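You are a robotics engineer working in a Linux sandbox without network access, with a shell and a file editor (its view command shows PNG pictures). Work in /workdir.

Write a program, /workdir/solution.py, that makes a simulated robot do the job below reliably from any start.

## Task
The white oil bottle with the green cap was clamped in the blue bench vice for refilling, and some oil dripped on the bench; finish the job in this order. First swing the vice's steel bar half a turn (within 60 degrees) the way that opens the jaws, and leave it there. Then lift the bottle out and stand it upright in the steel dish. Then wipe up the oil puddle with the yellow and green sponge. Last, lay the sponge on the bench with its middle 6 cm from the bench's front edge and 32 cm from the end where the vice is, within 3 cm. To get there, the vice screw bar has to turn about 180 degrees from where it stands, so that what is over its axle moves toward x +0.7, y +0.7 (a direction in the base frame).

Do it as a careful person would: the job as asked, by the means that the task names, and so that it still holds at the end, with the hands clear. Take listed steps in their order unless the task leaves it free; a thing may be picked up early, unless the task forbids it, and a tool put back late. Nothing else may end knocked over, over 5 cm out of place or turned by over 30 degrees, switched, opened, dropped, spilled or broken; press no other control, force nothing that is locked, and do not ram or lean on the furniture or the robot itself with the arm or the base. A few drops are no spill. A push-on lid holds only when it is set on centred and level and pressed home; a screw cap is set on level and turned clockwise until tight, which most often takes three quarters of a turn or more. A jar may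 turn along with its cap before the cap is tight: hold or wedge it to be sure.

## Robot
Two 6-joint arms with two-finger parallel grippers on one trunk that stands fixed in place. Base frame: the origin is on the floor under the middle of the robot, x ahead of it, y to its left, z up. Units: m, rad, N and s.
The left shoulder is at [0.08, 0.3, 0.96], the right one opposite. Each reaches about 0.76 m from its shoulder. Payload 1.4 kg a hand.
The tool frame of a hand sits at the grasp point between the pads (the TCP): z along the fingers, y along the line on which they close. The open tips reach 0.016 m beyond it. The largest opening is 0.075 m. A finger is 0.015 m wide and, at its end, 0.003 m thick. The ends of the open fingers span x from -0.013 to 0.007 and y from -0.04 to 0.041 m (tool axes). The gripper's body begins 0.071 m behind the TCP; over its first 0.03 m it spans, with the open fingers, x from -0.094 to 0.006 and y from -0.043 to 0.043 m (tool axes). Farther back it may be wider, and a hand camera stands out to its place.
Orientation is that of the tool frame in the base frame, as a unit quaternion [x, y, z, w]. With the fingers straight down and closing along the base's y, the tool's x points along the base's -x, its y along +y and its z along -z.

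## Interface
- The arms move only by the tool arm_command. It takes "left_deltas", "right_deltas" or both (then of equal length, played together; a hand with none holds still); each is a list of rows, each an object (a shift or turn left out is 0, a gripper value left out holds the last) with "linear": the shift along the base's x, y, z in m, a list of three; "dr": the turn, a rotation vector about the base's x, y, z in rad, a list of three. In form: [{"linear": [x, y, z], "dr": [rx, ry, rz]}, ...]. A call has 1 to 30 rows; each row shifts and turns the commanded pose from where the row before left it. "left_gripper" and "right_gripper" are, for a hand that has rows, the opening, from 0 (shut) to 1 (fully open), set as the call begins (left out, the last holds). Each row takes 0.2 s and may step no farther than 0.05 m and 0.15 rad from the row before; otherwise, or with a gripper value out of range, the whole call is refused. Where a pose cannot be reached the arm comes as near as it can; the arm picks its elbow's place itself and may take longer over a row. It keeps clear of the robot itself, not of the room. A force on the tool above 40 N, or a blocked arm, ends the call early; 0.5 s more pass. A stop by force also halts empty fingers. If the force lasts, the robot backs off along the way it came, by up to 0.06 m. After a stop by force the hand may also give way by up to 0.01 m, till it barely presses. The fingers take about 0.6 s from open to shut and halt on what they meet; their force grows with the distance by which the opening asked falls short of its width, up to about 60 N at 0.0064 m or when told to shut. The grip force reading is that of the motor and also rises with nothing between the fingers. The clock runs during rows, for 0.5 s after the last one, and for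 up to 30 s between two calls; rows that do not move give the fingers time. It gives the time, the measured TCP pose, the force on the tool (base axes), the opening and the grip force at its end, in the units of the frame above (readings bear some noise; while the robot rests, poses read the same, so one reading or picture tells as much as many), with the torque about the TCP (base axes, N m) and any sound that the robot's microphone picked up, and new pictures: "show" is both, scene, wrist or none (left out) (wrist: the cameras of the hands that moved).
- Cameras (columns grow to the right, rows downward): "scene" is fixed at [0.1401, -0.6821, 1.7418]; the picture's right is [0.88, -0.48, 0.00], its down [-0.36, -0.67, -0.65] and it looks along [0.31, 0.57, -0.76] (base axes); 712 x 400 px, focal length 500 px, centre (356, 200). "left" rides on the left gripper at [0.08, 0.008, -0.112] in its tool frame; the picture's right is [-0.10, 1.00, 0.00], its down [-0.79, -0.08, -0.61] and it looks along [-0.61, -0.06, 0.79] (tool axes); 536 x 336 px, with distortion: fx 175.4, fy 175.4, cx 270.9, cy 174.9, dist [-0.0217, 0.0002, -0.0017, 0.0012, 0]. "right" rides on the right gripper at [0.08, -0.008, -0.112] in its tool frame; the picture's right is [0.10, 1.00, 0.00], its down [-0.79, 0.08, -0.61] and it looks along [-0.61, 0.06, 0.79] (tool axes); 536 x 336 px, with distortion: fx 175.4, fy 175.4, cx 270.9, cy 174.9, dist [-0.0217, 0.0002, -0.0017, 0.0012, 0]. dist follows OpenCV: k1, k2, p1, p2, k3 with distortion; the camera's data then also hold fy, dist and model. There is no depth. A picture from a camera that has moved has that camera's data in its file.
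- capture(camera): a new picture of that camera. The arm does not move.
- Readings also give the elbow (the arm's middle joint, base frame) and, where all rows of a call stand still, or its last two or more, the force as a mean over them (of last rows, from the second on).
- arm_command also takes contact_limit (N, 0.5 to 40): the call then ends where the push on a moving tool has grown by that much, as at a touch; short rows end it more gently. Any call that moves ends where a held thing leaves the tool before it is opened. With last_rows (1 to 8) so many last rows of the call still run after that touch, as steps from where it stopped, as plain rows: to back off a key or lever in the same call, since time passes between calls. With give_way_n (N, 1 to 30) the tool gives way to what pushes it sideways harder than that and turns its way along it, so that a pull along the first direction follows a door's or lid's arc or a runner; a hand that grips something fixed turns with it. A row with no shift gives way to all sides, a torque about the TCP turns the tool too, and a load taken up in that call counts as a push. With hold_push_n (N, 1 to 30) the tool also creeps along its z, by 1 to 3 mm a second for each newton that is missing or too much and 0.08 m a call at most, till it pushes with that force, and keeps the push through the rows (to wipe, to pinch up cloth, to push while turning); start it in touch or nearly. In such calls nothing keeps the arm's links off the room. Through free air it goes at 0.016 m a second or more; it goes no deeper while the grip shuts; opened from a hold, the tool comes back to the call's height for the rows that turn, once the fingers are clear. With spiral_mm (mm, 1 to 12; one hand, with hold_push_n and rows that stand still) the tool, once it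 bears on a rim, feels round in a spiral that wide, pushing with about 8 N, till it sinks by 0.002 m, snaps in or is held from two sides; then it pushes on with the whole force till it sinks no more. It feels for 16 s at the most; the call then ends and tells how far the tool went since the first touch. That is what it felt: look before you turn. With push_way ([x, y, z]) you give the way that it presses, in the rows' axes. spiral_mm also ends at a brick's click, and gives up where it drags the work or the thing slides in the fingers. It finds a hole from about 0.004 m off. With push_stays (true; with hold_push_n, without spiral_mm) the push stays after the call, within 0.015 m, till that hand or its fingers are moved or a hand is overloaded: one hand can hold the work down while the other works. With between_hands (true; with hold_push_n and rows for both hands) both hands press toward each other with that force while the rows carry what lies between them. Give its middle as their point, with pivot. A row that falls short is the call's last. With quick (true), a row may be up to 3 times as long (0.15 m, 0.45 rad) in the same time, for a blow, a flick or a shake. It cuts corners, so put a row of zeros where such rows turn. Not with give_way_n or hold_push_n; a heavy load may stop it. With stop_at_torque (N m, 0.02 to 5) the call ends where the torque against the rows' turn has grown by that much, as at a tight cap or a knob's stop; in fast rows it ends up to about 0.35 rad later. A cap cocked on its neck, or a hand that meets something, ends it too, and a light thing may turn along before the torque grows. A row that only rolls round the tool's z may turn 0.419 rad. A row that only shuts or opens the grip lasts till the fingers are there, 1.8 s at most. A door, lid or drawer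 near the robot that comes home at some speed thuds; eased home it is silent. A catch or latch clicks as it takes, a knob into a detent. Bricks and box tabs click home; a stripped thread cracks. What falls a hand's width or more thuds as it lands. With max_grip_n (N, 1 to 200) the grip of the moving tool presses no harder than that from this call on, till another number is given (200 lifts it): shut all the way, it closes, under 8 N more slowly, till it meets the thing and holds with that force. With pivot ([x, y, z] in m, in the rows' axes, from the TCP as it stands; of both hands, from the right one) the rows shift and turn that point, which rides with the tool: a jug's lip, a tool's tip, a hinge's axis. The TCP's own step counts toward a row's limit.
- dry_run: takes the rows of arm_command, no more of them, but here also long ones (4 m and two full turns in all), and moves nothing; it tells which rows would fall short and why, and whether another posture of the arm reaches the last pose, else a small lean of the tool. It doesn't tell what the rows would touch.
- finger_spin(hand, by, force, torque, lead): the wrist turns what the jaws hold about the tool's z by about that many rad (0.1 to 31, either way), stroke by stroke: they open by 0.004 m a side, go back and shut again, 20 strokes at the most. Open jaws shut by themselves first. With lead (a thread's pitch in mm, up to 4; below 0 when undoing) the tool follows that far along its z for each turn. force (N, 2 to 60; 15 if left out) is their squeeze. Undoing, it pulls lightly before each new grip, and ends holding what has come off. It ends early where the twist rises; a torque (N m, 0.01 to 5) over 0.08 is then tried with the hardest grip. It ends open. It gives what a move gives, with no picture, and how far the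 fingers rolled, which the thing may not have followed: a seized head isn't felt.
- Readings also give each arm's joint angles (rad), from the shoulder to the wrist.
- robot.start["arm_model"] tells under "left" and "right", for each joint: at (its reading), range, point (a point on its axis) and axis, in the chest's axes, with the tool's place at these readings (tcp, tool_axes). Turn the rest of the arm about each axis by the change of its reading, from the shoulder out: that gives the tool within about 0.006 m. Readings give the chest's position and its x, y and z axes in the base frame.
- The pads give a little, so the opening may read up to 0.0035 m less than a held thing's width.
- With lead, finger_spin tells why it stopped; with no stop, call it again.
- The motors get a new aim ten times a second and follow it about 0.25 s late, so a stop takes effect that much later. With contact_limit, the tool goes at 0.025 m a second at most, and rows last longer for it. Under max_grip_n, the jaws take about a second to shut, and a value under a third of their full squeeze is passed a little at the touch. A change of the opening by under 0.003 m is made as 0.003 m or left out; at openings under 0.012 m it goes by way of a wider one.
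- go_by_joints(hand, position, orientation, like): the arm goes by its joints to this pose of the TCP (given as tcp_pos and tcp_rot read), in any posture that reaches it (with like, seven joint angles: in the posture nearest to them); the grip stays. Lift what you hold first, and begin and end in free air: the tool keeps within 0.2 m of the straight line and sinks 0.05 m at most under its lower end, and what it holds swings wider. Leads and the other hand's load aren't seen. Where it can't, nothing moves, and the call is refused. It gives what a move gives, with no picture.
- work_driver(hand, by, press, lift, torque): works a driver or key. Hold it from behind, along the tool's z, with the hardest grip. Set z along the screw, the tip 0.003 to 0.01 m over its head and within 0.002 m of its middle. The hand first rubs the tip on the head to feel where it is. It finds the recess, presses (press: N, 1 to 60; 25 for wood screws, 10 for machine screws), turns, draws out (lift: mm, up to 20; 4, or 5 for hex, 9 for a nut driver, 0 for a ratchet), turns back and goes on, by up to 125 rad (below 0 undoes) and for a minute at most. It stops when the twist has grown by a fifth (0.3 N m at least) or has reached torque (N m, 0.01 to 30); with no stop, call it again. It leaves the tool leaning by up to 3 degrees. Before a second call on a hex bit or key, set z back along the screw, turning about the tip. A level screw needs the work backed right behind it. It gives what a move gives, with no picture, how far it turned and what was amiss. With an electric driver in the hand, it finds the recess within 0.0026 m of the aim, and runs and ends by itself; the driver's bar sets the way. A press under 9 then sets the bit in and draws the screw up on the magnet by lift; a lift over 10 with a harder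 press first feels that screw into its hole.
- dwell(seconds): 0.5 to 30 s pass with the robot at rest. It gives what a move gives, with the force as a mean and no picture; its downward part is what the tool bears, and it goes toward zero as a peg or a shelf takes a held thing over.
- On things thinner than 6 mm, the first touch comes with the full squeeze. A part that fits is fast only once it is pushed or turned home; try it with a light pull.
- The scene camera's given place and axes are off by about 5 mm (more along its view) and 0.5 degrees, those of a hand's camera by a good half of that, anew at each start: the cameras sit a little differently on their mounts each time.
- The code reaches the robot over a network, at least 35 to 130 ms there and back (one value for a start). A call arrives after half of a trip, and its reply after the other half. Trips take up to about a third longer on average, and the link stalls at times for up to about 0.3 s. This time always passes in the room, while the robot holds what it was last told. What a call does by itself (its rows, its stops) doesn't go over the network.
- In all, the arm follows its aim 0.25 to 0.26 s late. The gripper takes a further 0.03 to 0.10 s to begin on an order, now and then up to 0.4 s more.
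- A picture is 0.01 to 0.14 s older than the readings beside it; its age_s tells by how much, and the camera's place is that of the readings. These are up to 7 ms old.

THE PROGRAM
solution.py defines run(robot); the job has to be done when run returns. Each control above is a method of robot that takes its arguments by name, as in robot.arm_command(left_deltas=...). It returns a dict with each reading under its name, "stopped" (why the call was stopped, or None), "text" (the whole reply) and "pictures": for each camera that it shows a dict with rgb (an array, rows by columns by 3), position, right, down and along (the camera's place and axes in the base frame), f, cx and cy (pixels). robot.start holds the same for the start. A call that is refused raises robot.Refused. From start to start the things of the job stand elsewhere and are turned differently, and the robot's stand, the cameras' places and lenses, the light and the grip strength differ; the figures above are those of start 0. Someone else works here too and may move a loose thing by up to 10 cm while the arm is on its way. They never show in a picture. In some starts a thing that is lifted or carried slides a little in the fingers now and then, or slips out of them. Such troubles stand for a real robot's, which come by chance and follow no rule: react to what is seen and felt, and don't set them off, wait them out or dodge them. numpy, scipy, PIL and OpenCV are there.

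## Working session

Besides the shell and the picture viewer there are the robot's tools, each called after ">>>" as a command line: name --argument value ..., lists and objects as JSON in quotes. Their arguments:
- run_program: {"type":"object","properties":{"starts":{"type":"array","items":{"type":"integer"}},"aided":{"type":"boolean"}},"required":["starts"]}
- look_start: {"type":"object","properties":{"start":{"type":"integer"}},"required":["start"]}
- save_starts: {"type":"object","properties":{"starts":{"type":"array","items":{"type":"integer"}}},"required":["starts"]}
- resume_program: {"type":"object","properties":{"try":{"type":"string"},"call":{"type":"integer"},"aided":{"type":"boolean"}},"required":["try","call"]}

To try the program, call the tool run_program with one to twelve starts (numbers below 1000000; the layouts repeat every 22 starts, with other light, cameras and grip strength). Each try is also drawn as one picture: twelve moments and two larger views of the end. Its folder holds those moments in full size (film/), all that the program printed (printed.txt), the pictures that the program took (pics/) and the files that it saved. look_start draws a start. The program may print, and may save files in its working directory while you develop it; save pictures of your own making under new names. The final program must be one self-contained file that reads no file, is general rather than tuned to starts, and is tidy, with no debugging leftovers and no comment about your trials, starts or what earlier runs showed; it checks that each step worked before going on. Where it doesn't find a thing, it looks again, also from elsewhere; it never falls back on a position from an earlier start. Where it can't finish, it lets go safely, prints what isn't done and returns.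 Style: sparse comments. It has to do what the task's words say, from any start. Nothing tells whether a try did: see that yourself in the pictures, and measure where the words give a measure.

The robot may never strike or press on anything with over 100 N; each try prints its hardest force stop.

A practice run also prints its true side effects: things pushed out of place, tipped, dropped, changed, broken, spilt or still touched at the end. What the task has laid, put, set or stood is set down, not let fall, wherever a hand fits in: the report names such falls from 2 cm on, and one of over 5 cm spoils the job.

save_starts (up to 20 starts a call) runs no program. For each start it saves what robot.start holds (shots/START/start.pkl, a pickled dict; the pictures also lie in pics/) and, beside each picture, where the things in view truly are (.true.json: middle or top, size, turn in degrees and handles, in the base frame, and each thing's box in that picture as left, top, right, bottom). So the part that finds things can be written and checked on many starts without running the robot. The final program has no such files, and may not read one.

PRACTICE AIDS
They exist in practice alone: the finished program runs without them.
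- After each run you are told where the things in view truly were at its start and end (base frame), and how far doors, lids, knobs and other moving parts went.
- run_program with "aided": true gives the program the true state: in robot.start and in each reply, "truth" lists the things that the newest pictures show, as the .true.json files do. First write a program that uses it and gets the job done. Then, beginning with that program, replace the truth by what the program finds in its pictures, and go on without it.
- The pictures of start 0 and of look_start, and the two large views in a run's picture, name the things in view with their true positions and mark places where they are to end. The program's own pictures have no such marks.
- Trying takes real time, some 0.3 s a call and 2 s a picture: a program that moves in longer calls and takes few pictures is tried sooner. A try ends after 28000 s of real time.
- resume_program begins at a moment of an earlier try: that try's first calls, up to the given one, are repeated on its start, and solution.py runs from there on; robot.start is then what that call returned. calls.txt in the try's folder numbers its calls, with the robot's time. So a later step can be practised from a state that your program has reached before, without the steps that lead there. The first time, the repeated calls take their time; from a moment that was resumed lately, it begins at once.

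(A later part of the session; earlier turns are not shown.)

```bash
cd /workdir && cat dev/p4_job.py
```

```text
# ---------------------------------------------------------------- the job

OIL_CELL = 0.003


class Job:
    """Places are kept as the scene camera sees them; `offset` takes them to where a hand finds them."""

    def __init__(self, robot):
        self.robot = robot
        self.arms = [Arm(robot, name) for name in ("left", "right")]
        self.first_view = View(robot.start["pictures"]["scene"])
        self.bench = self.end = self.dish = self.cap = self.sponge = None
        self.front = 0.0
        self.offset = np.zeros(3)
        self.holder = self.hold_pitch = None

    # ------------------------------------------------------------ getting about

    def hand_bench(self):
        return self.bench.shifted(self.offset)

    def room(self, skip=None):
        things = {}
        if self.dish is not None:
            things["dish"] = self.dish + self.offset, DISH_RADIUS, DISH_RIM
        if self.cap is not None:
            things["bottle"] = self.cap + self.offset, BOTTLE_RADIUS, self.cap[2] - BENCH_Z + 0.01
        if self.sponge is not None:
            things["sponge"] = self.sponge.origin + self.offset, 0.045, SPONGE[2]
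        things.pop(skip, None)
        return Room(self.hand_bench(), things.values())

    def travel(self, arm, position, axes):
        for _ in range(3):
            if arm.follow(self.room().route(arm, position, axes), pace=0.025 if arm.load else 0.04):
                return
        raise Failed("the %s arm was stopped on its way" % arm.name)

    def rest_poses(self, arm):
        pitch = self.hold_pitch if arm.load else np.radians(50)
        headings = np.sign(arm.base[1]) * np.radians([15, 40, -10, 65, 90, -35, 115])
        return [(arm.base + (0.15 + 0.19 * np.cos(pitch)) * level(h) + 0.14 * UP, attitude(h, pitch))
                for h in headings]

    def rest(self, arm, sights=None):
        """Draw the arm back to where it hides the least of these points from the scene camera."""
        if sights is None:
            sights = bench_grid(self.bench, 0.03, 0.04, x=(-0.08, 0.5), y=(-0.06, 0.27)).reshape(-1, 3)

        def hidden(pose):
            view = self.first_view.without(arm.outline(pose), margin=8)
            return 1 - view.sample(view.clear, sights).mean()

        poses = self.rest_poses(arm)
        best = int(np.argmin([hidden(pose) + 0.004 * i for i, pose in enumerate(poses)]))
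        if np.linalg.norm(poses[best][0] - arm.position) > 0.03:
            self.travel(arm, *poses[best])

    # ------------------------------------------------------------ looking

    def unmask(self, view):
        return view.without([body for arm in self.arms for body in arm.outline()])

    def scene(self):
        return self.unmask(View(self.robot.capture(camera="scene")["pictures"]["scene"]))

    def lookout(self, spot):
        """An arm and a pose from which its camera looks down on this spot of the bench."""
        spot = spot + self.offset
        arms = sorted(self.arms, key=lambda arm: (bool(arm.load), np.linalg.norm(arm.base - spot)))
        for arm in arms:
            if arm.load and self.cap is None:
                continue
            for distance, pitch in itertools.product((0.26, 0.32), np.radians([75, 65, 55, 48])):
                heading = arm.heading_to(spot)
                ray = attitude(heading, pitch - np.radians(6 if arm.load else 18))[:, 2]
                axes = attitude(heading, pitch)
                position = spot - distance * ray - axes @ CAMERA
                if arm.reaches([position], axes) and self.room().clearance(arm, [(position, axes)])[0] > 0.03:
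                    return arm, position, axes
        return None

    def views(self, near=None):
        """Views of the work, each from somewhere else: the scene camera's first, then the hands'."""
        yield self.scene()
        places = [arm.position for arm in self.arms]
        for arm in self.arms:
            self.rest(arm)
        if any(np.linalg.norm(arm.position - place) > 0.02 for arm, place in zip(self.arms, places)):
            yield self.scene()
        spots = list(self.bench.world([(0.2, 0.1, 0), (0.4, 0.15, 0), (0.05, 0.05, 0), (0.55, 0.15, 0)]))
        for spot in spots if near is None else [np.r_[near[:2], BENCH_Z]] + spots:
            plan = self.lookout(spot)
            if plan is not None:
                arm = plan[0]
                self.travel(*plan)
                view = arm.look().shifted(-self.offset)
                self.rest(arm)
                yield view

    def find(self, what, finder, near=None):
        for view in self.views(near):
            found = finder(view)
            if found is not None:
                return found
        raise Failed("%s was not found" % what)

    def locate_dish(self):
        bottle = [] if self.cap is None else [points + self.cap for points, _ in BOTTLE]
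        self.dish = self.find("the dish", lambda view: find_dish(view.without(bottle), self.bench), self.dish)
        note('dish', self.dish, 'err', 1000 * (self.dish + self.offset - truth('steel parts dish', 'centre') + 0.021 * UP))  #DEV

    def locate_bottle(self, near):
        self.cap = self.find("the standing bottle", lambda view: find_bottle(view, self.bench, self.dish), near)
        note('bottle', self.cap, 'err', 1000 * (self.cap + self.offset - truth('silicone oil bottle', 'centre') - 0.057 * UP), truth('silicone oil bottle', 'tilt'))  #DEV

    def locate_sponge(self, near):
        self.sponge = self.find("the sponge", lambda view: find_sponge(view, self.bench), near)
        note('sponge', self.sponge.origin, 'err', 1000 * (self.sponge.origin + self.offset - truth('sponge', 'centre') + 0.016 * UP))  #DEV

    # ------------------------------------------------------------ finding the work

    def survey(self):
        self.bench = find_vice(self.unmask(self.first_view))
        for arm in self.arms:
            arm.grip(0)
        if self.bench is None:
            self.search_vice()
        self.cap = self.bench.world(CLAMPED_CAP)
        for arm in self.arms:
            self.rest(arm)
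        view = self.scene()
        self.bench = find_vice(view) or self.bench
        edge = find_front_edge(view, self.bench)
        if edge is not None:
            square, front = edge
            self.bench, _ = fit_upright(view, vice_parts(square, view.position), square, swivel=0)
            self.front = front - square.local(self.bench.origin)[1]
        self.cap = self.bench.world(CLAMPED_CAP)
        self.dish, self.sponge = find_dish(view, self.bench), find_sponge(view, self.bench)
        note('survey', self.bench.origin, np.degrees(self.bench.yaw), 'front', self.front, 'dish', self.dish, 'sponge', self.sponge and self.sponge.origin)  #DEV

    def search_vice(self):
        for arm in self.arms:
            inward = -0.04 * level(arm.heading_to(arm.position))
            arm.follow([(arm.position + inward + UP * h, arm.axes) for h in (0, 0.12)])
        for poses in zip(*map(self.rest_poses, self.arms)):
            for arm, pose in zip(self.arms, poses):
                arm.follow([pose])
            for look in [self.scene] + [arm.look for arm in self.arms]:
                self.bench = find_vice(look())
                if self.bench is not None:
                    return
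        raise Failed("the vice was not found")

    # ------------------------------------------------------------ the vice's bar

    def peg_point(self, angle, back):
        """Where the shut fingers stand to push the bar, `back` in front of its plane."""
        return self.hand_bench().world(HUB + (0.062 * np.cos(angle), -back, 0.005 + 0.062 * np.sin(angle)))

    def plan_bar(self):
        inward = self.bench.yaw + np.pi / 2
        points = [self.peg_point(a, back) for a in np.radians(np.arange(10, 261, 25))
                  for back in (-0.012, 0.05)]
        leans = sorted(itertools.product(range(-40, 41, 10), range(15, 56, 5)),
                       key=lambda lean: abs(lean[0]) + abs(lean[1] - 28))
        for swing, pitch in leans:
            axes = attitude(inward + np.radians(swing), np.radians(pitch))
            for arm in self.arms:
                if arm.reaches(points, axes):
                    note('bar plan', arm.name, swing, pitch)  #DEV
                    return arm, axes
        raise Failed("the vice's bar is out of reach")

    def bar_lookouts(self, arm):
        hub, inward = self.hand_bench().world(HUB), self.bench.yaw + np.pi / 2
        for swing in (0, -15, 15, -30, 30):
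            heading = inward + np.radians(swing)
            for back, pitch in itertools.product((0.075, 0.05), (35, 45, 25)):
                axes = attitude(heading, np.radians(pitch))
                position = hub - back * level(heading) + (0.12 - 0.001 * pitch) * UP
                if arm.reaches([position], axes):
                    yield position, axes
                    break

    def see_bar(self, arm):
        """Place the vice from the hand's camera and give the bar's angle."""
        def fit_vice(angle=None):
            parts = vice_parts(bench, view.position, angle)
            return Fit(view, parts, arm.position, [0.02] * 3, [0.05] * 3, capture=0.035)

        for pose in self.bar_lookouts(arm):
            self.travel(arm, *pose)
            view, bench = arm.look(), self.hand_bench()
            angle = find_bar(view, bench, fit_vice())
            fit = fit_vice(angle)
            note('vice fit', fit.shift * 1000, np.degrees(arm.axes.T @ fit.turn), fit.overlap, fit.seen, 'score', find_bar.score.max())  #DEV
            if angle is None or fit.overlap < 0.65 or np.linalg.norm(fit.shift) > 0.06:
                continue
            self.offset = self.offset + fit.shift
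            if self.end is None:
                self.end = find_bench_end(view, bench, fit)
            note('bar angle', np.degrees(angle), 'end', self.end, 'hub err', 1000 * (self.hand_bench().world(HUB) - truth('vice screw bar', 'centre')), 'TRUE', truth('vice screw bar', 'now') - 2880)  #DEV
            if self.end is not None:
                return angle
        raise Failed("the vice's bar and the bench's end were not found")

    def push_bar(self, arm, axes, start, stop, back):
        """Push the end of the bar that is at angle `start` round to `stop`; gives how far it seemed to get."""
        ahead = stride = np.radians(13)
        angle, last = start - np.radians(38), stop - ahead + np.radians(5)
        self.travel(arm, self.peg_point(angle, 0.05), axes)
        if not arm.settle(self.peg_point(angle, back), axes, 0.004):
            arm.move(self.peg_point(angle, 0.05), axes)
            return start
        for _ in range(30):
            if angle > last - np.radians(6) or np.linalg.norm(arm.lead()) > 0.08:
                break
            if not arm.nudge(self.peg_point(min(angle + stride, last), back) - arm.position, axes, pace=0.007):
                break
            x, _, z = self.hand_bench().local(arm.position) - HUB
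            gain = wrap(np.arctan2(z - 0.005, x) - angle)
            angle += gain
            if gain < np.radians(3) and np.linalg.norm(arm.lead()) > 0.035:
                back += 0.004  # the tips rub on the jaw behind the bar
            note('      . peg', round(np.degrees(angle)), round(1000 * np.hypot(x, z)), round(1000 * _), 'back', back, 'lead', (1000 * arm.lead()).round(), truth('vice screw bar', 'now') - 2880)  #DEV
        note('pushed', np.degrees(start), np.degrees(stop), np.degrees(angle + ahead), 'back', back, 'lead', 1000 * arm.lead())  #DEV
        arm.follow([(arm.position, arm.axes), (self.peg_point(angle - ahead, back), axes),
                    (self.peg_point(angle - ahead, 0.05), axes)], pace=0.012)
        return max(angle + ahead, start)

    def open_vice(self):
        """Anticlockwise as seen from the front, with pushes over the top and down the far side."""
        arm, axes = self.plan_bar()
        lowest, highest = np.radians([50, 252])
        angle, turned, back = self.see_bar(arm), 0.0, -0.001
        for _ in range(6):
            if turned > np.radians(160):
                break
            start = (angle - lowest) % np.pi + lowest
            stop = min(start + np.pi - turned, start + np.radians(140), highest)
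            felt = self.push_bar(arm, axes, start, stop, back)
            angle = self.see_bar(arm)
            gain = (angle - start + np.radians(15)) % np.pi - np.radians(15)
            turned += gain
            if start + gain < felt - np.radians(30):
                back -= 0.004  # the tips passed in front of the bar
            note('turned', np.degrees(turned))  #DEV
        self.rest(arm)
        if not np.radians(130) < turned < np.radians(230):
            raise Failed("the bar has turned by %.0f degrees" % np.degrees(turned))

    # ------------------------------------------------------------ the bottle

    def plan_bottle(self, cap, arms, headings=None):
        """The arm and its tool's axes for a grasp from the side."""
        dish = self.dish + self.offset + (DISH_FLOOR + CAP_HEIGHT) * UP
        room, plans = self.room(skip="bottle"), []
        for arm, pitch in itertools.product(arms, np.radians(range(20, -7, -2))):
            if not arm.reaches([dish, dish + 0.06 * UP], attitude(arm.heading_to(dish), pitch)):
                continue
            for heading in headings or arm.heading_to(cap) + np.radians([0, -20, 20]):
                axes = attitude(heading, pitch)
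                clearance = room.clearance(arm, [(cap - back * axes[:, 2], axes) for back in (0, 0.04, 0.08)])
                cost = (70 * arm.strain(cap + 0.015 * UP, axes) + 20 * arm.strain(cap + 0.1 * UP, axes)
                        + 2000 * max(0.015 - clearance.min(), 0)
                        + 12 * abs(heading - arm.heading_to(cap)) + 80 * max(0.09 - pitch, 0) - 17 * pitch)
                if arm.reaches([cap - 0.006 * axes[:, 2]], axes):
                    plans.append((cost, arm, axes))
        if not plans:
            raise Failed("no arm reaches both the bottle and the dish")
        return min(plans, key=lambda plan: plan[0])[1:]

    def see_cap(self, arm, cap, doubt):
        view = arm.look()
        fit = Fit(view, bottle_parts(cap, view.position), arm.position, [0.015] * 3, (0.03, 0.03, 0.005), doubt)
        note('cap fit', fit.shift * 1000, np.degrees(arm.axes.T @ fit.turn), fit.overlap, fit.seen, 'err', 1000 * (cap + fit.shift - truth('lid', 'centre')))  #DEV
        return cap + fit.shift if fit.overlap > 0.6 and np.linalg.norm(fit.shift) < 1.3 * doubt else None

    def lift_bottle(self, cap, axes, shelter):
        """Lift it by `shelter` and more, drawing it along the jaws as far as the reach demands."""
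        arm = self.holder
        slot = self.bench.axes[:, 0] * np.sign(self.bench.axes[:, 0] @ (arm.base - cap))
        for rise in np.linspace(0, shelter + 0.03, 5)[[1, 2, 3, 4, 4, 4]]:
            options = [cap + rise * UP + slide * slot for slide in np.linspace(0, 0.9 * rise, 10)]
< truncated lines 290-311 >
...lse
            _, axes = self.plan_bottle(cap, [arm], [heading_of(axes[:, 2])])
            note('bottle plan', arm.name, np.degrees(-np.arcsin(axes[2, 2])), np.degrees(heading_of(axes[:, 2]) - arm.heading_to(cap)), 'strain', arm.strain(cap, axes))  #DEV
            if not arm.settle(cap - back * axes[:, 2] + above, axes, 0.005):
                return False
        if not arm.settle(cap, axes):
            return False
        arm.grip(0, force=35)
        note('gripped', arm.gap, arm.reply[arm.name + '_grip_force'], 1000 * (arm.position - cap))  #DEV
        if not 0.018 < arm.gap < 0.03:
            return False
        self.offset, self.hold_pitch = cap - self.cap, -np.arcsin(axes[2, 2])
        arm.load = [(arm.axes.T @ (-depth * UP), 0.026) for depth in (0.045, 0.07, 0.097)]
        if not self.lift_bottle(cap, axes, shelter):
            return False
        self.cap = None
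        return True

    def roomiest_attitude(self, arm, position, skip):
        """Axes for setting the load down there that keep the hand's camera off other things."""
        load, arm.load = arm.load, []
        room, options = self.room(skip), []
        for swing in (0, -15, 15, -30, 30, -45, 45):
            axes = attitude(arm.heading_to(position) + np.radians(swing), self.hold_pitch)
            if swing == 0 or arm.reaches([position, position + 0.06 * UP], axes):
                options.append((min(room.clearance(arm, [(position, axes)])[0], 0.02) - 1e-4 * abs(swing), axes))
        arm.load = load
        return max(options, key=lambda option: option[0])[1]

    def stand_bottle(self):
        arm = self.holder
        for _ in range(5):
            dish = self.dish
            cap = dish + self.offset + (DISH_FLOOR + CAP_HEIGHT) * UP
            axes = self.roomiest_attitude(arm, cap, skip=None)
            self.travel(arm, cap + 0.06 * UP, axes)
            found = find_dish(self.scene(), self.bench)
            note('over dish', arm.gap, arm.reply[arm.name + '_grip_force'], found, truth('steel parts dish', 'centre'), truth('silicone oil bottle', 'centre'), truth('silicone oil bottle', 'tilt'))  #DEV
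            if found is not None and flat_distance(found, dish) > 0.015:
                self.locate_dish()
                continue
            excess = arm.touch_down(cap, axes)
            note('touch', excess, arm.lead())  #DEV
            if excess < 0.018:
                self.cap = arm.position - self.offset
                arm.release()
                return
            arm.move(arm.position + 0.05 * UP, axes)
            self.rest(arm, [dish])
            self.locate_dish()
        raise Failed("the bottle could not be set down in the dish")

    def move_bottle(self):
        self.locate_dish()
        self.locate_bottle(self.cap)
        for _ in range(6):
            try:
                if self.pick_bottle():
                    self.stand_bottle()
                else:
                    self.holder.release()
            except Slipped:
                self.cap = self.holder.position - self.offset
                self.holder.release()
            self.rest(self.holder)
            self.locate_bottle(self.cap)
            self.locate_dish()
            if flat_distance(self.cap, self.dish) < DISH_RADIUS - BOTTLE_RADIUS - 0.012:
                return
        raise Failed("the bottle does not stand in the dish")

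    # ------------------------------------------------------------ the sponge

    def plan_sponge(self, sponge, far_places):
        """The arm, tool axes and way in of a grasp with which these places can be reached too."""
        grasp, room, plans = sponge.origin + SPONGE_GRASP * UP, self.room(skip="sponge"), []
        for arm, pitch in itertools.product(self.arms, range(76, 35, -2)):
            poses = [(place + 0.07 * UP, attitude(arm.heading_to(place), np.radians(pitch))) for place in far_places]
            if not all(arm.reaches([position], axes) for position, axes in poses):
                continue
            strain = max(arm.strain(*pose) for pose in poses)
            for flip, skew, steep in itertools.product((0, 180), (0, -10, 10), (False, True)):
                heading = sponge.yaw + np.radians(flip + skew)
                axes = attitude(heading, np.radians(pitch))
                way = 0.065 * UP - (0 if steep else 0.04) * level(heading)
                way_in = [grasp + share * way for share in (0, 0.6, 1)]
                if arm.reaches(way_in + [grasp + 0.04 * UP], axes):
                    clearance = room.clearance(arm, [(point, axes) for point in way_in]).min()
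                    cost = (abs(pitch - 56) + 3000 * max(0.01 - clearance, 0) + 3 * abs(skew) + 10 * steep
                            + 8 * abs(wrap(heading - arm.heading_to(grasp))) + 50 * strain)
                    plans.append((cost, arm, axes, way))
        if not plans:
            raise Failed("no arm reaches both the sponge and where it is needed")
        return min(plans, key=lambda plan: plan[0])[1:]

    def see_sponge(self, arm, sponge):
        fit = Fit(arm.look(), placed(SPONGE_SHAPE, sponge), arm.position, (0.02, 0.02, 0.015), (0.05, 0.05, 0.1), 0.025)
        note('sponge fit', fit.shift * 1000, np.degrees(arm.axes.T @ fit.turn), fit.overlap, fit.seen, 'mount', 1000 * MOUNT_SHIFTS[arm.mount_scores.argmax()], 'err', 1000 * (sponge.origin + fit.shift - truth('sponge', 'centre') + 0.016 * UP))  #DEV
        if fit.overlap > 0.7 and np.linalg.norm(fit.shift) < 0.04 and abs(fit.turn[2]) < 0.2:
            return sponge.shifted(fit.shift)
        return None

    def grasp_sponge(self, far_places):
        sponge = self.sponge.shifted(self.offset)
        arm, axes, way = self.plan_sponge(sponge, far_places)
        self.holder, self.hold_pitch = arm, -np.arcsin(axes[2, 2])
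        note('sponge plan', arm.name, np.degrees(self.hold_pitch), np.degrees(wrap(heading_of(axes[:, 2]) - arm.heading_to(sponge.origin))))  #DEV
        self.travel(arm, sponge.origin + SPONGE_GRASP * UP + way, axes)
        arm.grip(1)
        for _ in range(5):
            sponge = self.see_sponge(arm, sponge)
            if sponge is None:
                return False
            grasp = sponge.origin + SPONGE_GRASP * UP
            miss = axes.T @ (grasp + way * 0.036 / way[2] - arm.position)
            if abs(miss[1]) < 0.0025 and np.linalg.norm(miss) < 0.008:
                break
            if not arm.settle(arm.position + axes @ miss, axes, 0.0015):
                return False
        if not arm.glide(grasp, axes):
            return False
        note('at sponge', 1000 * axes.T @ (arm.position - grasp), truth('sponge', 'centre'))  #DEV
        if flat_distance(sponge.origin - self.sponge.origin, self.offset) < 0.025:
            self.offset = sponge.origin - self.sponge.origin
        arm.grip(0, force=15)
        note('gripped', arm.gap, arm.reply[arm.name + '_grip_force'])  #DEV
        if arm.gap < 0.015:
            return False
        along = level(heading_of(axes[:, 2]))
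        arm.load = [(arm.axes.T @ (along * x - 0.003 * UP), 0.027) for x in (-0.025, 0.025)]
        self.sponge = None
        arm.move(arm.position + 0.04 * UP, axes)
        return True

    def pick_sponge(self, far_places):
        for _ in range(4):
            if self.holder.load:
                return
            self.locate_sponge(self.sponge and self.sponge.origin)
            if not self.grasp_sponge([place + self.offset for place in far_places]):
                self.holder.release()
                self.rest(self.holder)
        if not self.holder.load:
            raise Failed("the sponge could not be taken")

    def recover_sponge(self):
        arm = self.holder
        self.sponge = Frame(np.r_[(arm.position - self.offset)[:2], BENCH_Z])
        arm.release()
        self.rest(arm)

    def clear_of_things(self, place, heading):
        """The nearest place at which the sponge stays on the bench and off the dish and the vice."""
        rim = Frame((0, 0, 0), heading).world(
            [(x, y, 0) for x in np.linspace(-0.046, 0.046, 7) for y in (-0.031, 0, 0.031)])
        shifts = np.array([(x, y, 0) for x, y in itertools.product(np.arange(-0.1, 0.101, 0.002), repeat=2)])
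        options = place + shifts[np.linalg.norm(shifts, axis=1).argsort()]
        points = options[:, None] + rim
        local = self.bench.local(points)
        free = ((flat_distance(points, self.dish).min(axis=1) > DISH_RADIUS + 0.008)
                & ((np.abs(local[..., 0]) > 0.09) | (local[..., 1] > 0.126)).all(axis=1)
                & (self.bench.local(options)[:, 1] > self.front + 0.025))
        return options[free.argmax()]

    # ------------------------------------------------------------ the oil

    def locate_oil(self, wiped=None):
        """The bench's points with oil on them: the puddle, or what is left round the wiped points."""
        grid = bench_grid(self.bench, 0, OIL_CELL, x=(-0.1, 0.6), y=(self.front + 0.006, 0.36))
        local = self.bench.local(grid)
        bare = (flat_distance(grid, self.dish) > DISH_RADIUS + 0.015) & (np.abs(local[..., 0]) > 0.1)
        bodies = ([points for points, _ in placed(VICE, self.bench)] + [DISH + self.dish]
                  + [points + self.cap for points, _ in BOTTLE])
        known, oil, seen = (np.zeros(grid.shape[:2], bool) for _ in range(3))
        near = None
        if wiped is not None:
            near = wiped.mean(axis=0)
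            known = flat_distance(grid[:, :, None], wiped[::4]).min(axis=2) < 0.006
        for view in self.views(near):
            found, in_sight = find_oil(view.without(bodies), grid, OIL_CELL)
            oil, seen = oil | found, seen | in_sight
            puddle = largest_patch(oil, 4) if wiped is None else oil & widened(known, 10)
            around = widened(puddle | known, 4) & bare
            note('oil view', found.sum(), puddle.sum(), around.sum(), (around & ~seen).sum())  #DEV
            if around.sum() * OIL_CELL ** 2 > 0.002 and seen[around].mean() > 0.9:
                break
        return grid[puddle]

    def strokes(self, oil, heading):
        """Places for the sponge's middle that sweep it sideways, to and fro, over the oil."""
        frame = Frame(oil.mean(axis=0), heading)
        (x0, y0, _), (x1, y1, _) = frame.local(oil).min(axis=0), frame.local(oil).max(axis=0)
        first, last = min(x0 + 0.028, (x0 + x1) / 2), max(x1 - 0.028, (x0 + x1) / 2)
        lanes = np.linspace(last, first, max(2, int((last - first) / 0.035) + 2))
        ends = [y1 + 0.01, y0 - 0.01]
        places = []
        for x in lanes:
            places += [self.clear_of_things(frame.world((x, y, 0)), heading) for y in ends]
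            ends.reverse()
        return places

    def sweep(self, oil):
        arm = self.holder
        heading = arm.heading_to(oil.mean(axis=0))
        axes = attitude(heading, self.hold_pitch)
        places = [place + self.offset + SPONGE_GRASP * UP for place in self.strokes(oil, heading)]
        self.travel(arm, places[0] + 0.04 * UP, axes)
        arm.settle(places[0] + 0.008 * UP, axes, 0.005)
        for place in places:
            for _ in range(3):
                arm.nudge(np.r_[(place - arm.position)[:2], -0.026 - arm.lead()[2]], axes, pace=0.008)
                note('   wipe', (1000 * (arm.position - place)).round(), arm.gap, truth('sponge', 'centre'))  #DEV
                if flat_distance(place, arm.position) < 0.006:
                    break
        arm.follow([(arm.position, arm.axes), (arm.position + 0.05 * UP, axes)], pace=0.015)

    def wipe(self):
        puddle = oil = self.locate_oil()
        if not len(puddle):
            raise Failed("the oil was not found")
        note('oil', len(oil), self.bench.local(oil).min(axis=0), self.bench.local(oil).max(axis=0))  #DEV
        far_places = self.strokes(puddle, self.holder.heading_to(puddle.mean(axis=0))) + [self.goal()]
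        for _ in range(6):
            try:
                self.pick_sponge(far_places)
                self.sweep(oil)
                self.rest(self.holder, puddle)
                oil = self.locate_oil(puddle)
                note('oil left', len(oil))  #DEV
            except Slipped:
                self.recover_sponge()
            if not len(oil):
                return
        raise Failed("some oil is left")

    # ------------------------------------------------------------ laying down

    def goal(self):
        return self.bench.world((self.end + GOAL_FROM_END, self.front + GOAL_FROM_FRONT, 0))

    def set_down(self, place, height):
        """Set the load down on the bench with the TCP that high over it."""
        arm = self.holder
        position = place + self.offset + height * UP
        axes = attitude(arm.heading_to(position), self.hold_pitch)
        self.travel(arm, position + 0.04 * UP, axes)
        arm.settle(position + 0.02 * UP, axes, 0.004)
        arm.touch_down(position, axes, depth=0.012)
        note('touch', 1000 * (arm.position - position), arm.lead())  #DEV
        arm.release()

    def lay_sponge(self):
        aim = self.goal()
        for _ in range(5):
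            try:
                self.pick_sponge([aim])
                self.set_down(aim, SPONGE_GRASP)
            except Slipped:
                self.recover_sponge()
                continue
            self.sponge = Frame(aim)
            self.rest(self.holder, [aim + SPONGE[2] * UP])
            self.locate_sponge(aim)
            miss = self.sponge.origin - self.goal()
            note('laid', 1000 * miss)  #DEV
            if np.linalg.norm(miss) < 0.016:
                return
            if np.linalg.norm(miss) < 0.04:
                aim = aim - 0.7 * miss
        raise Failed("the sponge is not at its place")

    def let_go(self):
        """Set down on the bench whatever is held, and draw the hands back."""
        if self.holder is not None and self.holder.load:
            if self.cap is None:
                self.set_down(self.clear_of_things(self.bench.world((0.15, 0.16, 0)), 0), CAP_HEIGHT)
            else:
                self.set_down(self.clear_of_things(self.goal(), 0), SPONGE_GRASP)
        if self.bench is not None:
            for arm in self.arms:
                self.rest(arm)


def run(robot):
    robot = spy(robot)  #DEV
    job = Job(robot)
    steps = [("finding the work", job.survey), ("opening the vice", job.open_vice),
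             ("standing the bottle in the dish", job.move_bottle),
             ("wiping up the oil", job.wipe), ("laying the sponge down", job.lay_sponge)]
    for index, (_, step) in enumerate(steps):
        try:
            step()
        except (Failed, robot.Refused) as failure:
            print("Stopped: %s. Not done: %s." % (failure, ", ".join(name for name, _ in steps[index:])))
            note('FAILED', failure)  #DEV
            break
    try:
        job.let_go()
    except (Failed, Slipped, robot.Refused):
        print("The hands could not be drawn back.")
    finish()  #DEV
```

```bash
cd /workdir && sed -n 283,318p dev/p4_job.py; cat dev/p9_dev.py; cat tmp/lg.sh
```

```text
    def lift_bottle(self, cap, axes, shelter):
        """Lift it by `shelter` and more, drawing it along the jaws as far as the reach demands."""
        arm = self.holder
        slot = self.bench.axes[:, 0] * np.sign(self.bench.axes[:, 0] @ (arm.base - cap))
        for rise in np.linspace(0, shelter + 0.03, 5)[[1, 2, 3, 4, 4, 4]]:
            options = [cap + rise * UP + slide * slot for slide in np.linspace(0, 0.9 * rise, 10)]
            target = min(options, key=lambda option: max(arm.strain(option + 0.02 * UP, axes), 0.15))
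            if not arm.nudge(target - arm.position, axes, pace=0.007) or np.linalg.norm(arm.lead()) > 0.04:
                break
            note('lift', 1000 * (arm.position - cap), 'lead', 1000 * arm.lead(), arm.reply[arm.name + '_joint angles'][3], arm.gap, truth('silicone oil bottle', 'centre'))  #DEV
            if arm.position[2] > cap[2] + shelter + 0.02:
                return True
        arm.settle(cap, axes, 0.005, pace=0.007)
        return False

    def pick_bottle(self):
        """Take the bottle by its cap and lift it clear; False if that did not work."""
        cap = self.cap + self.offset + 0.008 * UP
        shelter = JAW_TOP + CAP_HEIGHT - CLAMPED_CAP[2] if in_jaws(self.bench, self.cap) else DISH_RIM
        arm, axes = self.plan_bottle(cap, self.arms)
        self.holder = arm
        over_jaws = (0.04 + 0.1 * axes[2, 2]) * UP
        self.travel(arm, cap - 0.08 * axes[:, 2] + over_jaws, axes)
        arm.grip(1)
        for doubt, back, above in ((0.04, 0.05, over_jaws), (0.015, 0.025, 0 * UP)):
            cap = self.see_cap(arm, cap, doubt)
            if cap is None:
                return False
            _, axes = self.plan_bottle(cap, [arm], [heading_of(axes[:, 2])])
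            note('bottle plan', arm.name, np.degrees(-np.arcsin(axes[2, 2])), np.degrees(heading_of(axes[:, 2]) - arm.heading_to(cap)), 'strain', arm.strain(cap, axes))  #DEV
            if not arm.settle(cap - back * axes[:, 2] + above, axes, 0.005):
                return False
        if not arm.settle(cap, axes):
            return False
        arm.grip(0, force=35)


import pickle, time
np.set_printoptions(precision=4, suppress=True, linewidth=200)
_S = {'truth': {}, 'pics': [], 'log': [], 't': 0, 'n': 0}
def _fmt(a):
    if isinstance(a, (float, np.floating)): return '%.3f' % a
    if isinstance(a, np.ndarray): return str(a.round(1 if np.abs(a).max() > 2 else 3))
    return str(a)
def note(*a):
    _S['log'].append('[%d %.0f] ' % (_S['n'], _S['t']) + ' '.join(_fmt(x) for x in a))
    open('log.txt', 'w').write('\n'.join(_S['log']) + '\n')
def trace(arm):
    r = arm.reply
    note('      .', arm.name, arm.position, 'lead', (1000 * arm.lead()).round(1), 'gap %.4f' % arm.gap, 'gf', r[arm.name + '_grip_force'], 'F', r[arm.name + '_wrist_force'])
def truth(name, key):
    v = _S['truth'].get(name, {}).get(key)
    return np.array(v) if isinstance(v, list) else (v if v is not None else np.nan)
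def keep(cam, pic, who):
    import sys
    tag = sys._getframe(3).f_code.co_name
    job = _S.get('job')
    arms = {a.name: (a.position, a.axes, a.gap, a.load) for a in job.arms} if job else None
    st = {k: (((v.origin, v.yaw) if isinstance(v, Frame) else v)) for k, v in vars(job).items() if k in ('bench', 'offset', 'dish', 'cap', 'sponge', 'front', 'end')} if job else None
    _S['pics'].append((cam, '%s %d' % (tag, _S['n']), pic, {'arms': arms, 'job': st}, copy.deepcopy(_S['truth'])))
class spy:
    def __init__(s, r):
        s.r = r; s.start = r.start; s.Refused = r.Refused; s._see(r.start)
    def _see(s, rep):
        for t in rep.get('truth') or []: _S['truth'][t['name']] = t
        _S['t'] = rep.get('time', _S['t'])
        for k, v in rep.items():
            if 'sound' in k or 'heard' in k or 'micro' in k: note('SOUND', k, v)
    def __getattr__(s, k):
        f = getattr(s.r, k)
        def g(**kw):
            rep = f(**kw); _S['n'] += 1; s._see(rep)
            if k == 'capture': keep(kw['camera'], rep['pictures'][kw['camera']], None)
            extra = set(rep) - _S.setdefault('keys', set()); _S['keys'] |= extra
            if extra and _S['n'] > 12: note('NEWKEYS', {e: str(rep[e])[:150] for e in extra})
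            return rep
        return g
_init = Job.__init__
def _init2(self, robot):
    _init(self, robot); _S['job'] = self
Job.__init__ = _init2
def finish():
    pickle.dump(_S['pics'], open('pics.pkl', 'wb'))
_run = run
def run(robot):
    try: _run(robot)
    except Exception:
        import traceback; note('CRASH', traceback.format_exc()); finish(); raise
for d in "$@"; do echo "== $d"; grep -v '      \.' /workdir/runs/$d/log.txt | grep -v -E 'route .* clear 0\.(0[2-9]|[1-9])|   wipe|NEWKEYS' | sed 's/  */ /g; s/\[ /[/g'; done
```

```bash
cd /workdir && cat dev/p2_vision.py
```

```text
# ---------------------------------------------------------------- shapes

BLUE, GREEN, YELLOW = "blue", "green", "yellow"


def prism(half_width, profile):
    return np.array([(x, y, z) for y, z in profile for x in (-half_width, half_width)])


def block(half_width, y0, y1, z0, z1):
    return prism(half_width, itertools.product((y0, y1), (z0, z1)))


def slab(half_x, half_y, corner, z0, z1):
    outline = [(half_x - corner, half_y), (half_x, half_y - corner)]
    return np.array([(i * x, j * y, z) for x, y in outline
                     for i in (-1, 1) for j in (-1, 1) for z in (z0, z1)])


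def drum(*rings):
    """A round convex body from its (radius, height) rings."""
    around = np.linspace(0, 2 * np.pi, 16, endpoint=False)
    return np.array([(r * np.cos(a), r * np.sin(a), z) for r, z in rings for a in around])


# A shape is a list of convex parts, each with its colour.
BOTTLE = [
    (drum((BOTTLE_RADIUS, -CAP_HEIGHT), (BOTTLE_RADIUS, -0.055)), None),
    (drum((BOTTLE_RADIUS, -0.055), (BOTTLE_RADIUS, -0.044)), GREEN),
    (drum((BOTTLE_RADIUS, -0.044), (BOTTLE_RADIUS, -0.036), (0.01, -0.014)), None),
    (drum((0.012, -0.014), (0.012, -0.012)), GREEN),
    (drum((0.01, -0.012), (0.01, -0.008)), None),
    (drum((0.012, -0.008), (0.012, 0.008)), GREEN),
]
VICE = [
    (slab(0.081, 0.063, 0.016, 0, 0.011) + (0, 0.057, 0), BLUE),
    (block(0.039, 0.011, 0.112, 0.015, 0.067), BLUE),
    (prism(0.039, [(0.01, 0.067), (0.053, 0.067), (0.031, JAW_TOP), (0.01, JAW_TOP)]), BLUE),
    (block(0.069, 0.01, 0.022, 0.097, JAW_TOP), BLUE),
    (block(0.069, 0, 0.01, 0.097, JAW_TOP), None),
    (block(0.02, -0.059, 0.011, 0.026, 0.062), None),
    (block(0.069, -0.059, -0.048, 0.097, JAW_TOP), None),
    (block(0.069, -0.073, -0.059, 0.097, JAW_TOP), BLUE),
    (prism(0.036, [(-0.059, 0.032), (-0.102, 0.032), (-0.102, 0.07), (-0.079, JAW_TOP),
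                   (-0.059, JAW_TOP)]), BLUE),
    (drum((0.012, -0.011), (0.012, 0.019))[:, [0, 2, 1]] + HUB, None),
]
BAR = drum((0.004, -BAR_REACH), (0.004, BAR_REACH))
SPONGE_SHAPE = [
    (slab(SPONGE[0] / 2, SPONGE[1] / 2, 0.003, 0, 0.025), YELLOW),
    (slab(SPONGE[0] / 2, SPONGE[1] / 2, 0.003, 0.025, SPONGE[2]), GREEN),
]
DISH = drum((0.066, 0), (DISH_RADIUS + 0.003, DISH_RIM))
FINGER = np.array([(0.007, 0, 0.016), (0.007, 0.003, 0.016), (-0.008, 0, 0.016),
                   (-0.008, 0.003, 0.016), (0.006, 0, -0.065), (0.006, 0.02, -0.065),
                   (-0.01, 0.042, -0.06), (-0.05, 0.04, -0.06), (-0.06, 0, -0.06)])
PALM = np.array(list(itertools.product((-0.094, 0.006), (-0.046, 0.046), (-0.064, -0.13))))


def placed(shape, frame):
    return [(frame.world(points), colour) for points, colour in shape]


def bottle_parts(cap, eye):
    """The standing bottle from back to front as seen from `eye`."""
    parts = placed(BOTTLE, Frame(cap))
    return sorted(parts, key=lambda part: -abs(part[0][:, 2].mean() - eye[2]))


def vice_parts(bench, eye, bar_angle=None):
    """The vice with the bottle in it, from back to front as seen from `eye`."""
    side = bench.local(eye)[1]
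    parts = VICE[1:] + [(points + CLAMPED_CAP, None) for points, _ in BOTTLE]
    if bar_angle is not None:
        parts.append((BAR @ turn((0, np.pi / 2 - bar_angle, 0)).T + HUB, None))
    parts.sort(key=lambda part: -abs(part[0][:, 1].mean() - side))
    return placed(VICE[:1] + parts, bench)


# ---------------------------------------------------------------- seeing

class View:
    """A picture with its camera, its white-balanced colours and what of it is in the clear."""

    def __init__(self, picture):
        self.position = np.array(picture["position"], float)
        self.axes = np.array([picture[key] for key in ("right", "down", "along")], float)
        self.focal = np.array([picture["f"], picture.get("fy", picture["f"])])
        self.centre = np.array([picture["cx"], picture["cy"]])
        self.dist = np.array(picture.get("dist", np.zeros(5)), float)
        log = np.log(cv2.GaussianBlur(picture["rgb"].astype(np.float32), (0, 0), 0.6) + 8)
        red, blue = log[..., 0] - log[..., 1], log[..., 2] - log[..., 1]
        warmth = cv2.blur(red - blue, (5, 5))
        grey = np.abs(warmth - np.percentile(warmth[warmth > -0.35], 22)) < 0.04
        self.red, self.blue = red - np.median(red[grey]), blue - np.median(blue[grey])
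        self.light = log.mean(axis=2)
        self.clear = np.ones_like(self.light)
        self.size = np.array(self.light.shape[::-1])
        self.colours = {
            BLUE: ramp(self.blue - self.red, 0.14, 0.42) * ramp(self.blue, 0.02, 0.12),
            GREEN: ramp(-self.red, 0.03, 0.16) * ramp(-self.blue, -0.02, 0.07),
            YELLOW: ramp(-self.red - self.blue, 0.25, 0.5) * ramp(self.red, -0.14, -0.04),
        }

    def project(self, points):
        local = (np.asarray(points) - self.position) @ self.axes.T
        depth = np.maximum(local[..., 2], 0.01)
        x, y = local[..., 0] / depth, local[..., 1] / depth
        k1, k2, p1, p2, k3 = self.dist
        rr = np.minimum(x * x + y * y, 6.0)
        gain = 1 + rr * (k1 + rr * (k2 + rr * k3))
        bent = np.stack([x * gain + 2 * p1 * x * y + p2 * (rr + 2 * x * x),
                         y * gain + 2 * p2 * x * y + p1 * (rr + 2 * y * y)], axis=-1)
        return np.clip(bent * self.focal + self.centre, -3000, 3000)

    def on_plane(self, pixel, z):
        """Where the pixel's ray meets the height z, or None."""
        flat = np.array([[(np.asarray(pixel) - self.centre) / self.focal]])
        ray = np.append(cv2.undistortPoints(flat, np.eye(3), self.dist)[0, 0], 1) @ self.axes
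        length = (z - self.position[2]) / ray[2]
        return self.position + length * ray if length > 0 else None

    def sample(self, image, points):
        pixels = self.project(points).astype(np.float32)
        rows = pixels.reshape(-1, pixels.shape[-2], 2)
        return cv2.remap(image, rows, None, cv2.INTER_LINEAR).reshape(pixels.shape[:-1])

    def scale_at(self, point):
        """Pixels to a metre."""
        return self.focal[0] / max((point - self.position) @ self.axes[2], 0.05)

    def shifted(self, shift):
        view = copy.copy(self)
        view.position = self.position + shift
        return view

    def without(self, bodies, margin=3):
        """This view with the outlines of these convex bodies blanked out."""
        view = copy.copy(self)
        view.clear = self.clear.copy()
        for points in bodies:
            if ((points - self.position) @ self.axes[2]).max() > 0.02:
                hull = cv2.convexHull(np.round(self.project(points)).astype(np.int32))
                cv2.fillConvexPoly(view.clear, hull, 0)
                cv2.polylines(view.clear, [hull], True, 0, 2 * margin)
        return view

    def blobs(self, colour, least_area):
        """The middle pixels of the patches of this colour, largest first."""
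        mask = (self.colours[colour] * self.clear > 0.5).astype(np.uint8)
        count, _, stats, middles = cv2.connectedComponentsWithStats(mask)
        order = sorted(range(1, count), key=lambda i: -stats[i, cv2.CC_STAT_AREA])
        return [middles[i] for i in order if stats[i, cv2.CC_STAT_AREA] >= least_area]


class Fit:
    """The small shift, and turn about a pivot, that lay a shape over its colours in a view."""

    def __init__(self, view, parts, pivot, shift_spread, turn_spread, capture=0.012):
        self.view, self.parts, self.pivot = view, parts, pivot
        self.names = sorted({colour for _, colour in parts if colour})
        self.spread = np.r_[shift_spread, turn_spread].astype(float)
        self.motion, self.overlap, self.seen = np.zeros(6), 0.0, 0.0
        middle = np.vstack([points for points, _ in parts]).mean(axis=0)
        self.scale = view.scale_at(middle)
        reach = int(capture * self.scale) + 1
        if self._set_window(reach + 4):
            self._jump(middle, reach)
        blur = max(0.005 * self.scale, 1.0)
        while self._set_window(3 * blur + 3):
            self._descend(blur)
            if blur <= 1.0:
                self._grade()
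                break
            blur = max(blur / 2, 1.0)
        self.shift, self.turn = self.motion[:3], self.motion[3:]

    def apparent(self, points, motion=None):
        motion = self.motion if motion is None else motion
        return self.pivot + (points + motion[:3] - self.pivot) @ turn(motion[3:]).T

    def _set_window(self, margin):
        coloured = np.vstack([points for points, colour in self.parts if colour])
        pixels = self.view.project(self.apparent(coloured))
        self.low = np.maximum(pixels.min(axis=0) - margin, 0).astype(int)
        self.high = np.minimum(pixels.max(axis=0) + margin, self.view.size).astype(int)
        window = np.s_[self.low[1]:self.high[1], self.low[0]:self.high[0]]
        self.clear = self.view.clear[window]
        self.target = np.array([self.view.colours[name][window] for name in self.names])
        return (self.high - self.low).min() > 4

    def _draw(self, motion, fine=3):
        width, height = self.high - self.low
        canvas = np.zeros((len(self.names), height * fine, width * fine), np.uint8)
        for points, colour in self.parts:
            pixels = (self.view.project(self.apparent(points, motion)) - self.low + 0.5) * fine - 0.5
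            hull = cv2.convexHull(np.round(pixels * 16).astype(np.int32))
            for layer, name in zip(canvas, self.names):
                cv2.fillConvexPoly(layer, hull, 255 * (name == colour), shift=4)
        return np.array([cv2.resize(layer, (width, height), interpolation=cv2.INTER_AREA)
                         for layer in canvas]) / np.float32(255)

    def _jump(self, middle, reach):
        """Start from the best match within so many pixels."""
        score = 0
        for drawn, target in zip(self._draw(self.motion), self.target):
            near = cv2.dilate(drawn, np.ones((9, 9), np.uint8))
            for image, kernel in ((target, 2 * drawn - near), (1, -0.3 * drawn)):
                score += cv2.matchTemplate(np.pad(image * self.clear, reach), kernel, cv2.TM_CCORR)
        jump = np.array(cv2.minMaxLoc(score)[3]) - reach
        slopes = (self.view.project(middle + 0.01 * np.diag(self.spread[:3])) - self.view.project(middle)) / 0.01
        self.motion[:3] = self.spread[:3] * np.linalg.lstsq(slopes.T, jump, rcond=0.05)[0]

    def _residual(self, motion, blur):
        stride = int(blur)
        error = (self._draw(motion) - self.target) * self.clear
        return np.concatenate([cv2.GaussianBlur(layer, (0, 0), blur)[::stride, ::stride].ravel()
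                               for layer in error])

    def _descend(self, blur, noise=0.6):
        free = np.flatnonzero(self.spread)
        steps = np.repeat([1.0, 10.0], 3) * max(0.8, blur / 3) / self.scale
        prior = np.diag((noise / self.spread[free]) ** 2)
        for _ in range(6):
            residual = self._residual(self.motion, blur)
            slopes = np.array([(self._residual(self.motion + steps * (np.arange(6) == i), blur)
                                - residual) / steps[i] for i in free])
            weighted = slopes / (1 + (residual / 0.6) ** 2)
            change = -np.linalg.solve(weighted @ slopes.T + prior,
                                      weighted @ residual + prior @ self.motion[free])
            self.motion[free] += change
            if np.abs(change / steps[free]).max() < 0.1:
                break

    def _grade(self):
        drawn = self._draw(self.motion)
        near = cv2.dilate(drawn.max(axis=0), np.ones((7, 7), np.uint8)) * self.clear
        union = (np.maximum(drawn, self.target) * near).sum()
        self.overlap = (np.minimum(drawn, self.target) * near).sum() / max(union, 20)
        self.seen = (drawn * self.clear).sum() / max(drawn.sum(), 1)


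def fit_upright(view, parts, frame, swivel=0.3):
    """Slide and swivel a standing shape into place; gives its frame and the overlap."""
    fit = Fit(view, parts, frame.origin, (0.03, 0.03, 0), (0, 0, swivel))
    return Frame(fit.apparent(frame.origin), frame.yaw + fit.turn[2]), fit.overlap


def within_reach(point):
    return point is not None and point[0] > 0 and np.hypot(point[0], abs(point[1]) - 0.3) < 0.95


def find_vice(view):
    """The bench frame, from the blue vice with the bottle in it."""
    blue = np.array([(x, y, z) for x in (-0.025, 0.025) for y, z in
                     ((0.1, 0.067), (0.065, 0.067), (0.025, 0.12), (-0.07, 0.12), (-0.088, 0.085))]
                    + [(x, y, z) for x in (-0.058, 0.058) for y, z in
                       ((0.05, 0.015), (0.016, JAW_TOP), (-0.066, JAW_TOP))])
    probes = np.vstack([blue, CLAMPED_CAP, CLAMPED_CAP - 0.03 * UP])
    blur = {name: cv2.GaussianBlur(view.colours[name], (0, 0), 1.5) for name in (BLUE, GREEN)}
    grid = np.array([(x, y, 0) for x, y in itertools.product(np.arange(-0.13, 0.131, 0.01), repeat=2)])
    best, best_overlap = None, 0.6
    for pixel in view.blobs(BLUE, 60)[:8]:
        spot = view.on_plane(pixel, BENCH_Z + 0.07)
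        if not within_reach(spot):
            continue
        origins, guesses = grid + (spot[0], spot[1], BENCH_Z), []
        for yaw in np.radians(np.arange(-180, 180, 10)):
            points = origins[:, None] + probes @ turn(UP * yaw).T
            hits, green = view.sample(blur[BLUE], points), view.sample(blur[GREEN], points)
            score = hits[:, :-2].mean(axis=1) - 0.3 * hits[:, -2:].mean(axis=1) + 0.3 * green[:, -2]
            guesses.append((score.max(), Frame(origins[score.argmax()], yaw)))
        for score, guess in sorted(guesses, key=lambda item: -item[0])[:3]:
            if score > 0.45:
                frame, overlap = fit_upright(view, vice_parts(guess, view.position), guess)
                cap = frame.world([CLAMPED_CAP])
                capped = view.sample(np.maximum(blur[GREEN], 1 - view.clear), cap)[0] > 0.25
                if overlap > best_overlap and (capped or overlap > 0.8):
                    best, best_overlap = frame, overlap
    return best


def find_front_edge(view, bench):
    """The bench frame set square to the front edge, and that edge's y in it."""
    ys = np.arange(-0.03, 0.0301, 0.001)
    best, best_step = None, 0.015
    for swing in np.radians(np.arange(-7, 7.01, 0.25)):
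        frame = Frame(bench.origin, bench.yaw + swing)
        grid = bench_grid(frame, 0, 0.001, x=(0.1, 0.9), y=(ys[0], ys[-1] + 1e-4))[:, ::6]
        known = view.sample(view.clear, grid).min(axis=0) > 0.9
        if known.sum() < 20:
            continue
        step = sum(np.abs(np.median(np.gradient(view.sample(image, grid)[:, known], axis=0), axis=1))
                   for image in (view.light, view.red - view.blue))
        step *= np.exp(-(ys / 0.014) ** 2 - (swing / 0.14) ** 2)
        if step.max() > best_step:
            best, best_step = (frame, ys[step.argmax()]), step.max()
    return best


def find_bench_end(view, bench, fit):
    """The x at which the wood of the bench's front face ends beside the vice."""
    xs = np.arange(0, -0.5, -0.002)
    points = fit.apparent(bench.world([[(x, 0, z) for x in xs] for z in (-0.012, -0.02, -0.028)]))
    wood = np.median(view.sample(view.red - view.blue, points), axis=0) > 0.17
    known = view.sample(view.clear, points).min(axis=0) > 0.9
    for i in range(12, len(xs) - 8):
        if known[i - 8:i + 8].all() and wood[i - 8:i].all() and not wood[i:i + 8].any():
            return xs[i] + 0.001
    return None


def find_bar(view, bench, fit):
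    """The bar's angle from the bench's x towards up, modulo half a turn: a grey strip through the hub."""
    angles = np.radians(np.arange(0, 180, 1.5))
    radii = np.linspace(0.024, BAR_REACH - 0.009, 12)
    along = np.column_stack([np.cos(angles), 0 * angles, np.sin(angles)])[:, None, None]
    across = np.column_stack([-np.sin(angles), 0 * angles, np.cos(angles)])[:, None, None]
    offsets = np.arange(-0.017, 0.0171, 0.001)
    strip = HUB + along * np.r_[radii, -radii][:, None, None] + across * offsets[:, None]

    def read(image, shift=0.0):
        points = bench.world(strip + shift).reshape(-1, 3)
        return view.sample(image, fit.apparent(points).reshape(strip.shape))

    def slope(direction):
        return sum(np.abs(read(image, 0.001 * direction) - read(image, -0.001 * direction))
                   for image in (view.light, view.red - view.blue))

    edge = ramp(slope(across) - slope(along), 0.03, 0.25)
    warmth, clear = read(view.red - view.blue), read(view.clear) > 0.9
    steel = ramp(warmth, -0.4, -0.2) * ramp(warmth, 0.4, 0.25)
    scores = []
    for k in range(5, len(offsets) - 5):
        sides = np.sqrt(edge[..., k - 5:k - 1].max(axis=2) * edge[..., k + 2:k + 6].max(axis=2))
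        known = clear[..., k - 5:k + 6].all(axis=2)
        score = (sides * steel[..., k] * known).sum(axis=1) / np.maximum(known.sum(axis=1), 14)
        scores.append((score + np.roll(score, 1) + np.roll(score, -1)) / 3 - (offsets[k] / 0.04) ** 2)
    score = np.max(scores, axis=0)
    find_bar.score = score  #DEV
    return angles[score.argmax()] if score.max() > 0.5 else None


def bench_grid(bench, z, step, x=(-0.1, 0.9), y=(-0.06, 0.42)):
    across, deep = np.meshgrid(np.arange(*x, step), np.arange(*y, step))
    return bench.world(np.dstack([across, deep, np.full_like(across, z)]))


def find_dish(view, bench, step=0.003):
    """The place under the dish's middle: a colourless disc with warm wood all round."""
    grid = bench_grid(bench, DISH_RIM, step)
    known = view.sample(view.clear, grid) * ramp(view.sample(view.light, grid), 3.0, 3.5)
    warmth = view.sample(view.red - view.blue, grid)
    steel = (ramp(-warmth, -0.26, -0.16) * ramp(warmth, -0.25, -0.1)
             * ramp(view.sample(view.red + view.blue, grid), -0.25, -0.15))
    wood = ramp(warmth, 0.16, 0.26)
    reach = int(0.095 / step)
    radius = np.hypot(*np.mgrid[-reach:reach + 1, -reach:reach + 1]) * step

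    def share(image, inner, outer):
        ring = ((radius >= inner) & (radius < outer)).astype(np.float32)
        total = cv2.filter2D(known, -1, ring, borderType=cv2.BORDER_CONSTANT)
        hits = cv2.filter2D(image * known, -1, ring, borderType=cv2.BORDER_CONSTANT)
        return hits / np.maximum(total, 0.45 * ring.sum())

    score = (share(steel, 0, DISH_RADIUS) * share(steel, 0.058, DISH_RADIUS)
             * share(wood, DISH_RADIUS + 0.002, 0.092))
    if score.max() < 0.35:
        return None
    return grid[np.unravel_index(score.argmax(), score.shape)] - DISH_RIM * UP


def find_sponge(view, bench):
    """The frame of the sponge's underside, x along its length."""
    best, best_overlap = None, 0.6
    for pixel in view.blobs(GREEN, 60)[:5]:
        spot = view.on_plane(pixel, bench.origin[2] + SPONGE[2])
        if not within_reach(spot) or bench.local(spot)[1] < -0.04:
            continue
        for yaw in np.radians([0, 45, 90, 135]):
            guess = Frame(spot - SPONGE[2] * UP, yaw)
            frame, overlap = fit_upright(view, placed(SPONGE_SHAPE, guess), guess)
            if overlap > best_overlap:
                best, best_overlap = frame, overlap
    return best


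def in_jaws(bench, cap):
    x, y, _ = bench.local(cap) - CLAMPED_CAP
    return abs(x) < 0.04 and abs(y) < 0.025


def find_bottle(view, bench, dish):
    """The cap of the bottle where it stands in the jaws, in the dish or on the bench."""
    def cap_height(cap):
        if in_jaws(bench, cap):
            return CLAMPED_CAP[2]
        return CAP_HEIGHT + (DISH_FLOOR if flat_distance(cap, dish) < DISH_RADIUS else 0)

    best, best_overlap = None, 0.55
    for pixel in view.blobs(GREEN, 20)[:8]:
        for height in (CLAMPED_CAP[2], DISH_FLOOR + CAP_HEIGHT, CAP_HEIGHT):
            cap = view.on_plane(pixel, BENCH_Z + height)
            if within_reach(cap) and np.isclose(cap_height(cap), height):
                frame, overlap = fit_upright(view, bottle_parts(cap, view.position), Frame(cap))
                if overlap > best_overlap:
                    best, best_overlap = frame.origin, overlap
                break
    note('find_bottle', best, best_overlap)  #DEV
    return best


def find_oil(view, grid, cell):
    """Which of the bench's points are yellower than its wood, and which are in sight at all."""
    strong = sum(view.colours.values())
    clear = view.clear * (cv2.dilate(strong, np.ones((7, 7), np.uint8)) < 0.6)
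    known = view.sample(clear.astype(np.float32), grid) > 0.9
    red, blue, light = (view.sample(image, grid) for image in (view.red, view.blue, view.light))
    warm = known & (red - blue > 0.2)
    if warm.sum() < 200:
        return np.zeros_like(known), np.zeros_like(known)
    warm &= light > np.median(light[warm]) - 0.6
    tint = (np.median((red + blue)[warm]) - red - blue) * warm
    find_oil.tint = tint  #DEV
    oil = (cv2.GaussianBlur(tint, (0, 0), 1.0) > 0.075) & warm
    count, labels, stats, _ = cv2.connectedComponentsWithStats(oil.astype(np.uint8))
    patches = [i for i in range(1, count) if stats[i, cv2.CC_STAT_AREA] * cell ** 2 > 8e-5]
    return np.isin(labels, patches), known


def finger_symmetry(view, position, axes, shifts):
    """How well the open fingers mirror each other about each of these shifts along the tool's y."""
    ys, zs = np.meshgrid(np.arange(0.032, 0.058, 0.0005), np.arange(-0.03, 0.0121, 0.001))

    def slope(across):
        points = position + np.dstack([0 * zs, across, zs]) @ axes.T
        return np.tanh(np.gradient(view.sample(view.light, points), axis=1) / 0.05)

    return np.array([(slope(shift + ys) * slope(shift - ys)).mean() for shift in shifts])


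def widened(mask, cells):
    kernel = cv2.getStructuringElement(cv2.MORPH_ELLIPSE, (2 * cells + 1, 2 * cells + 1))
    return cv2.dilate(mask.astype(np.uint8), kernel) > 0


def largest_patch(mask, cells):
    """The part of the mask that holds most of it, bridging gaps of twice that many cells."""
    _, labels = cv2.connectedComponents(widened(mask, cells).astype(np.uint8))
    return mask & (labels == np.bincount(labels[mask], minlength=1).argmax())
```

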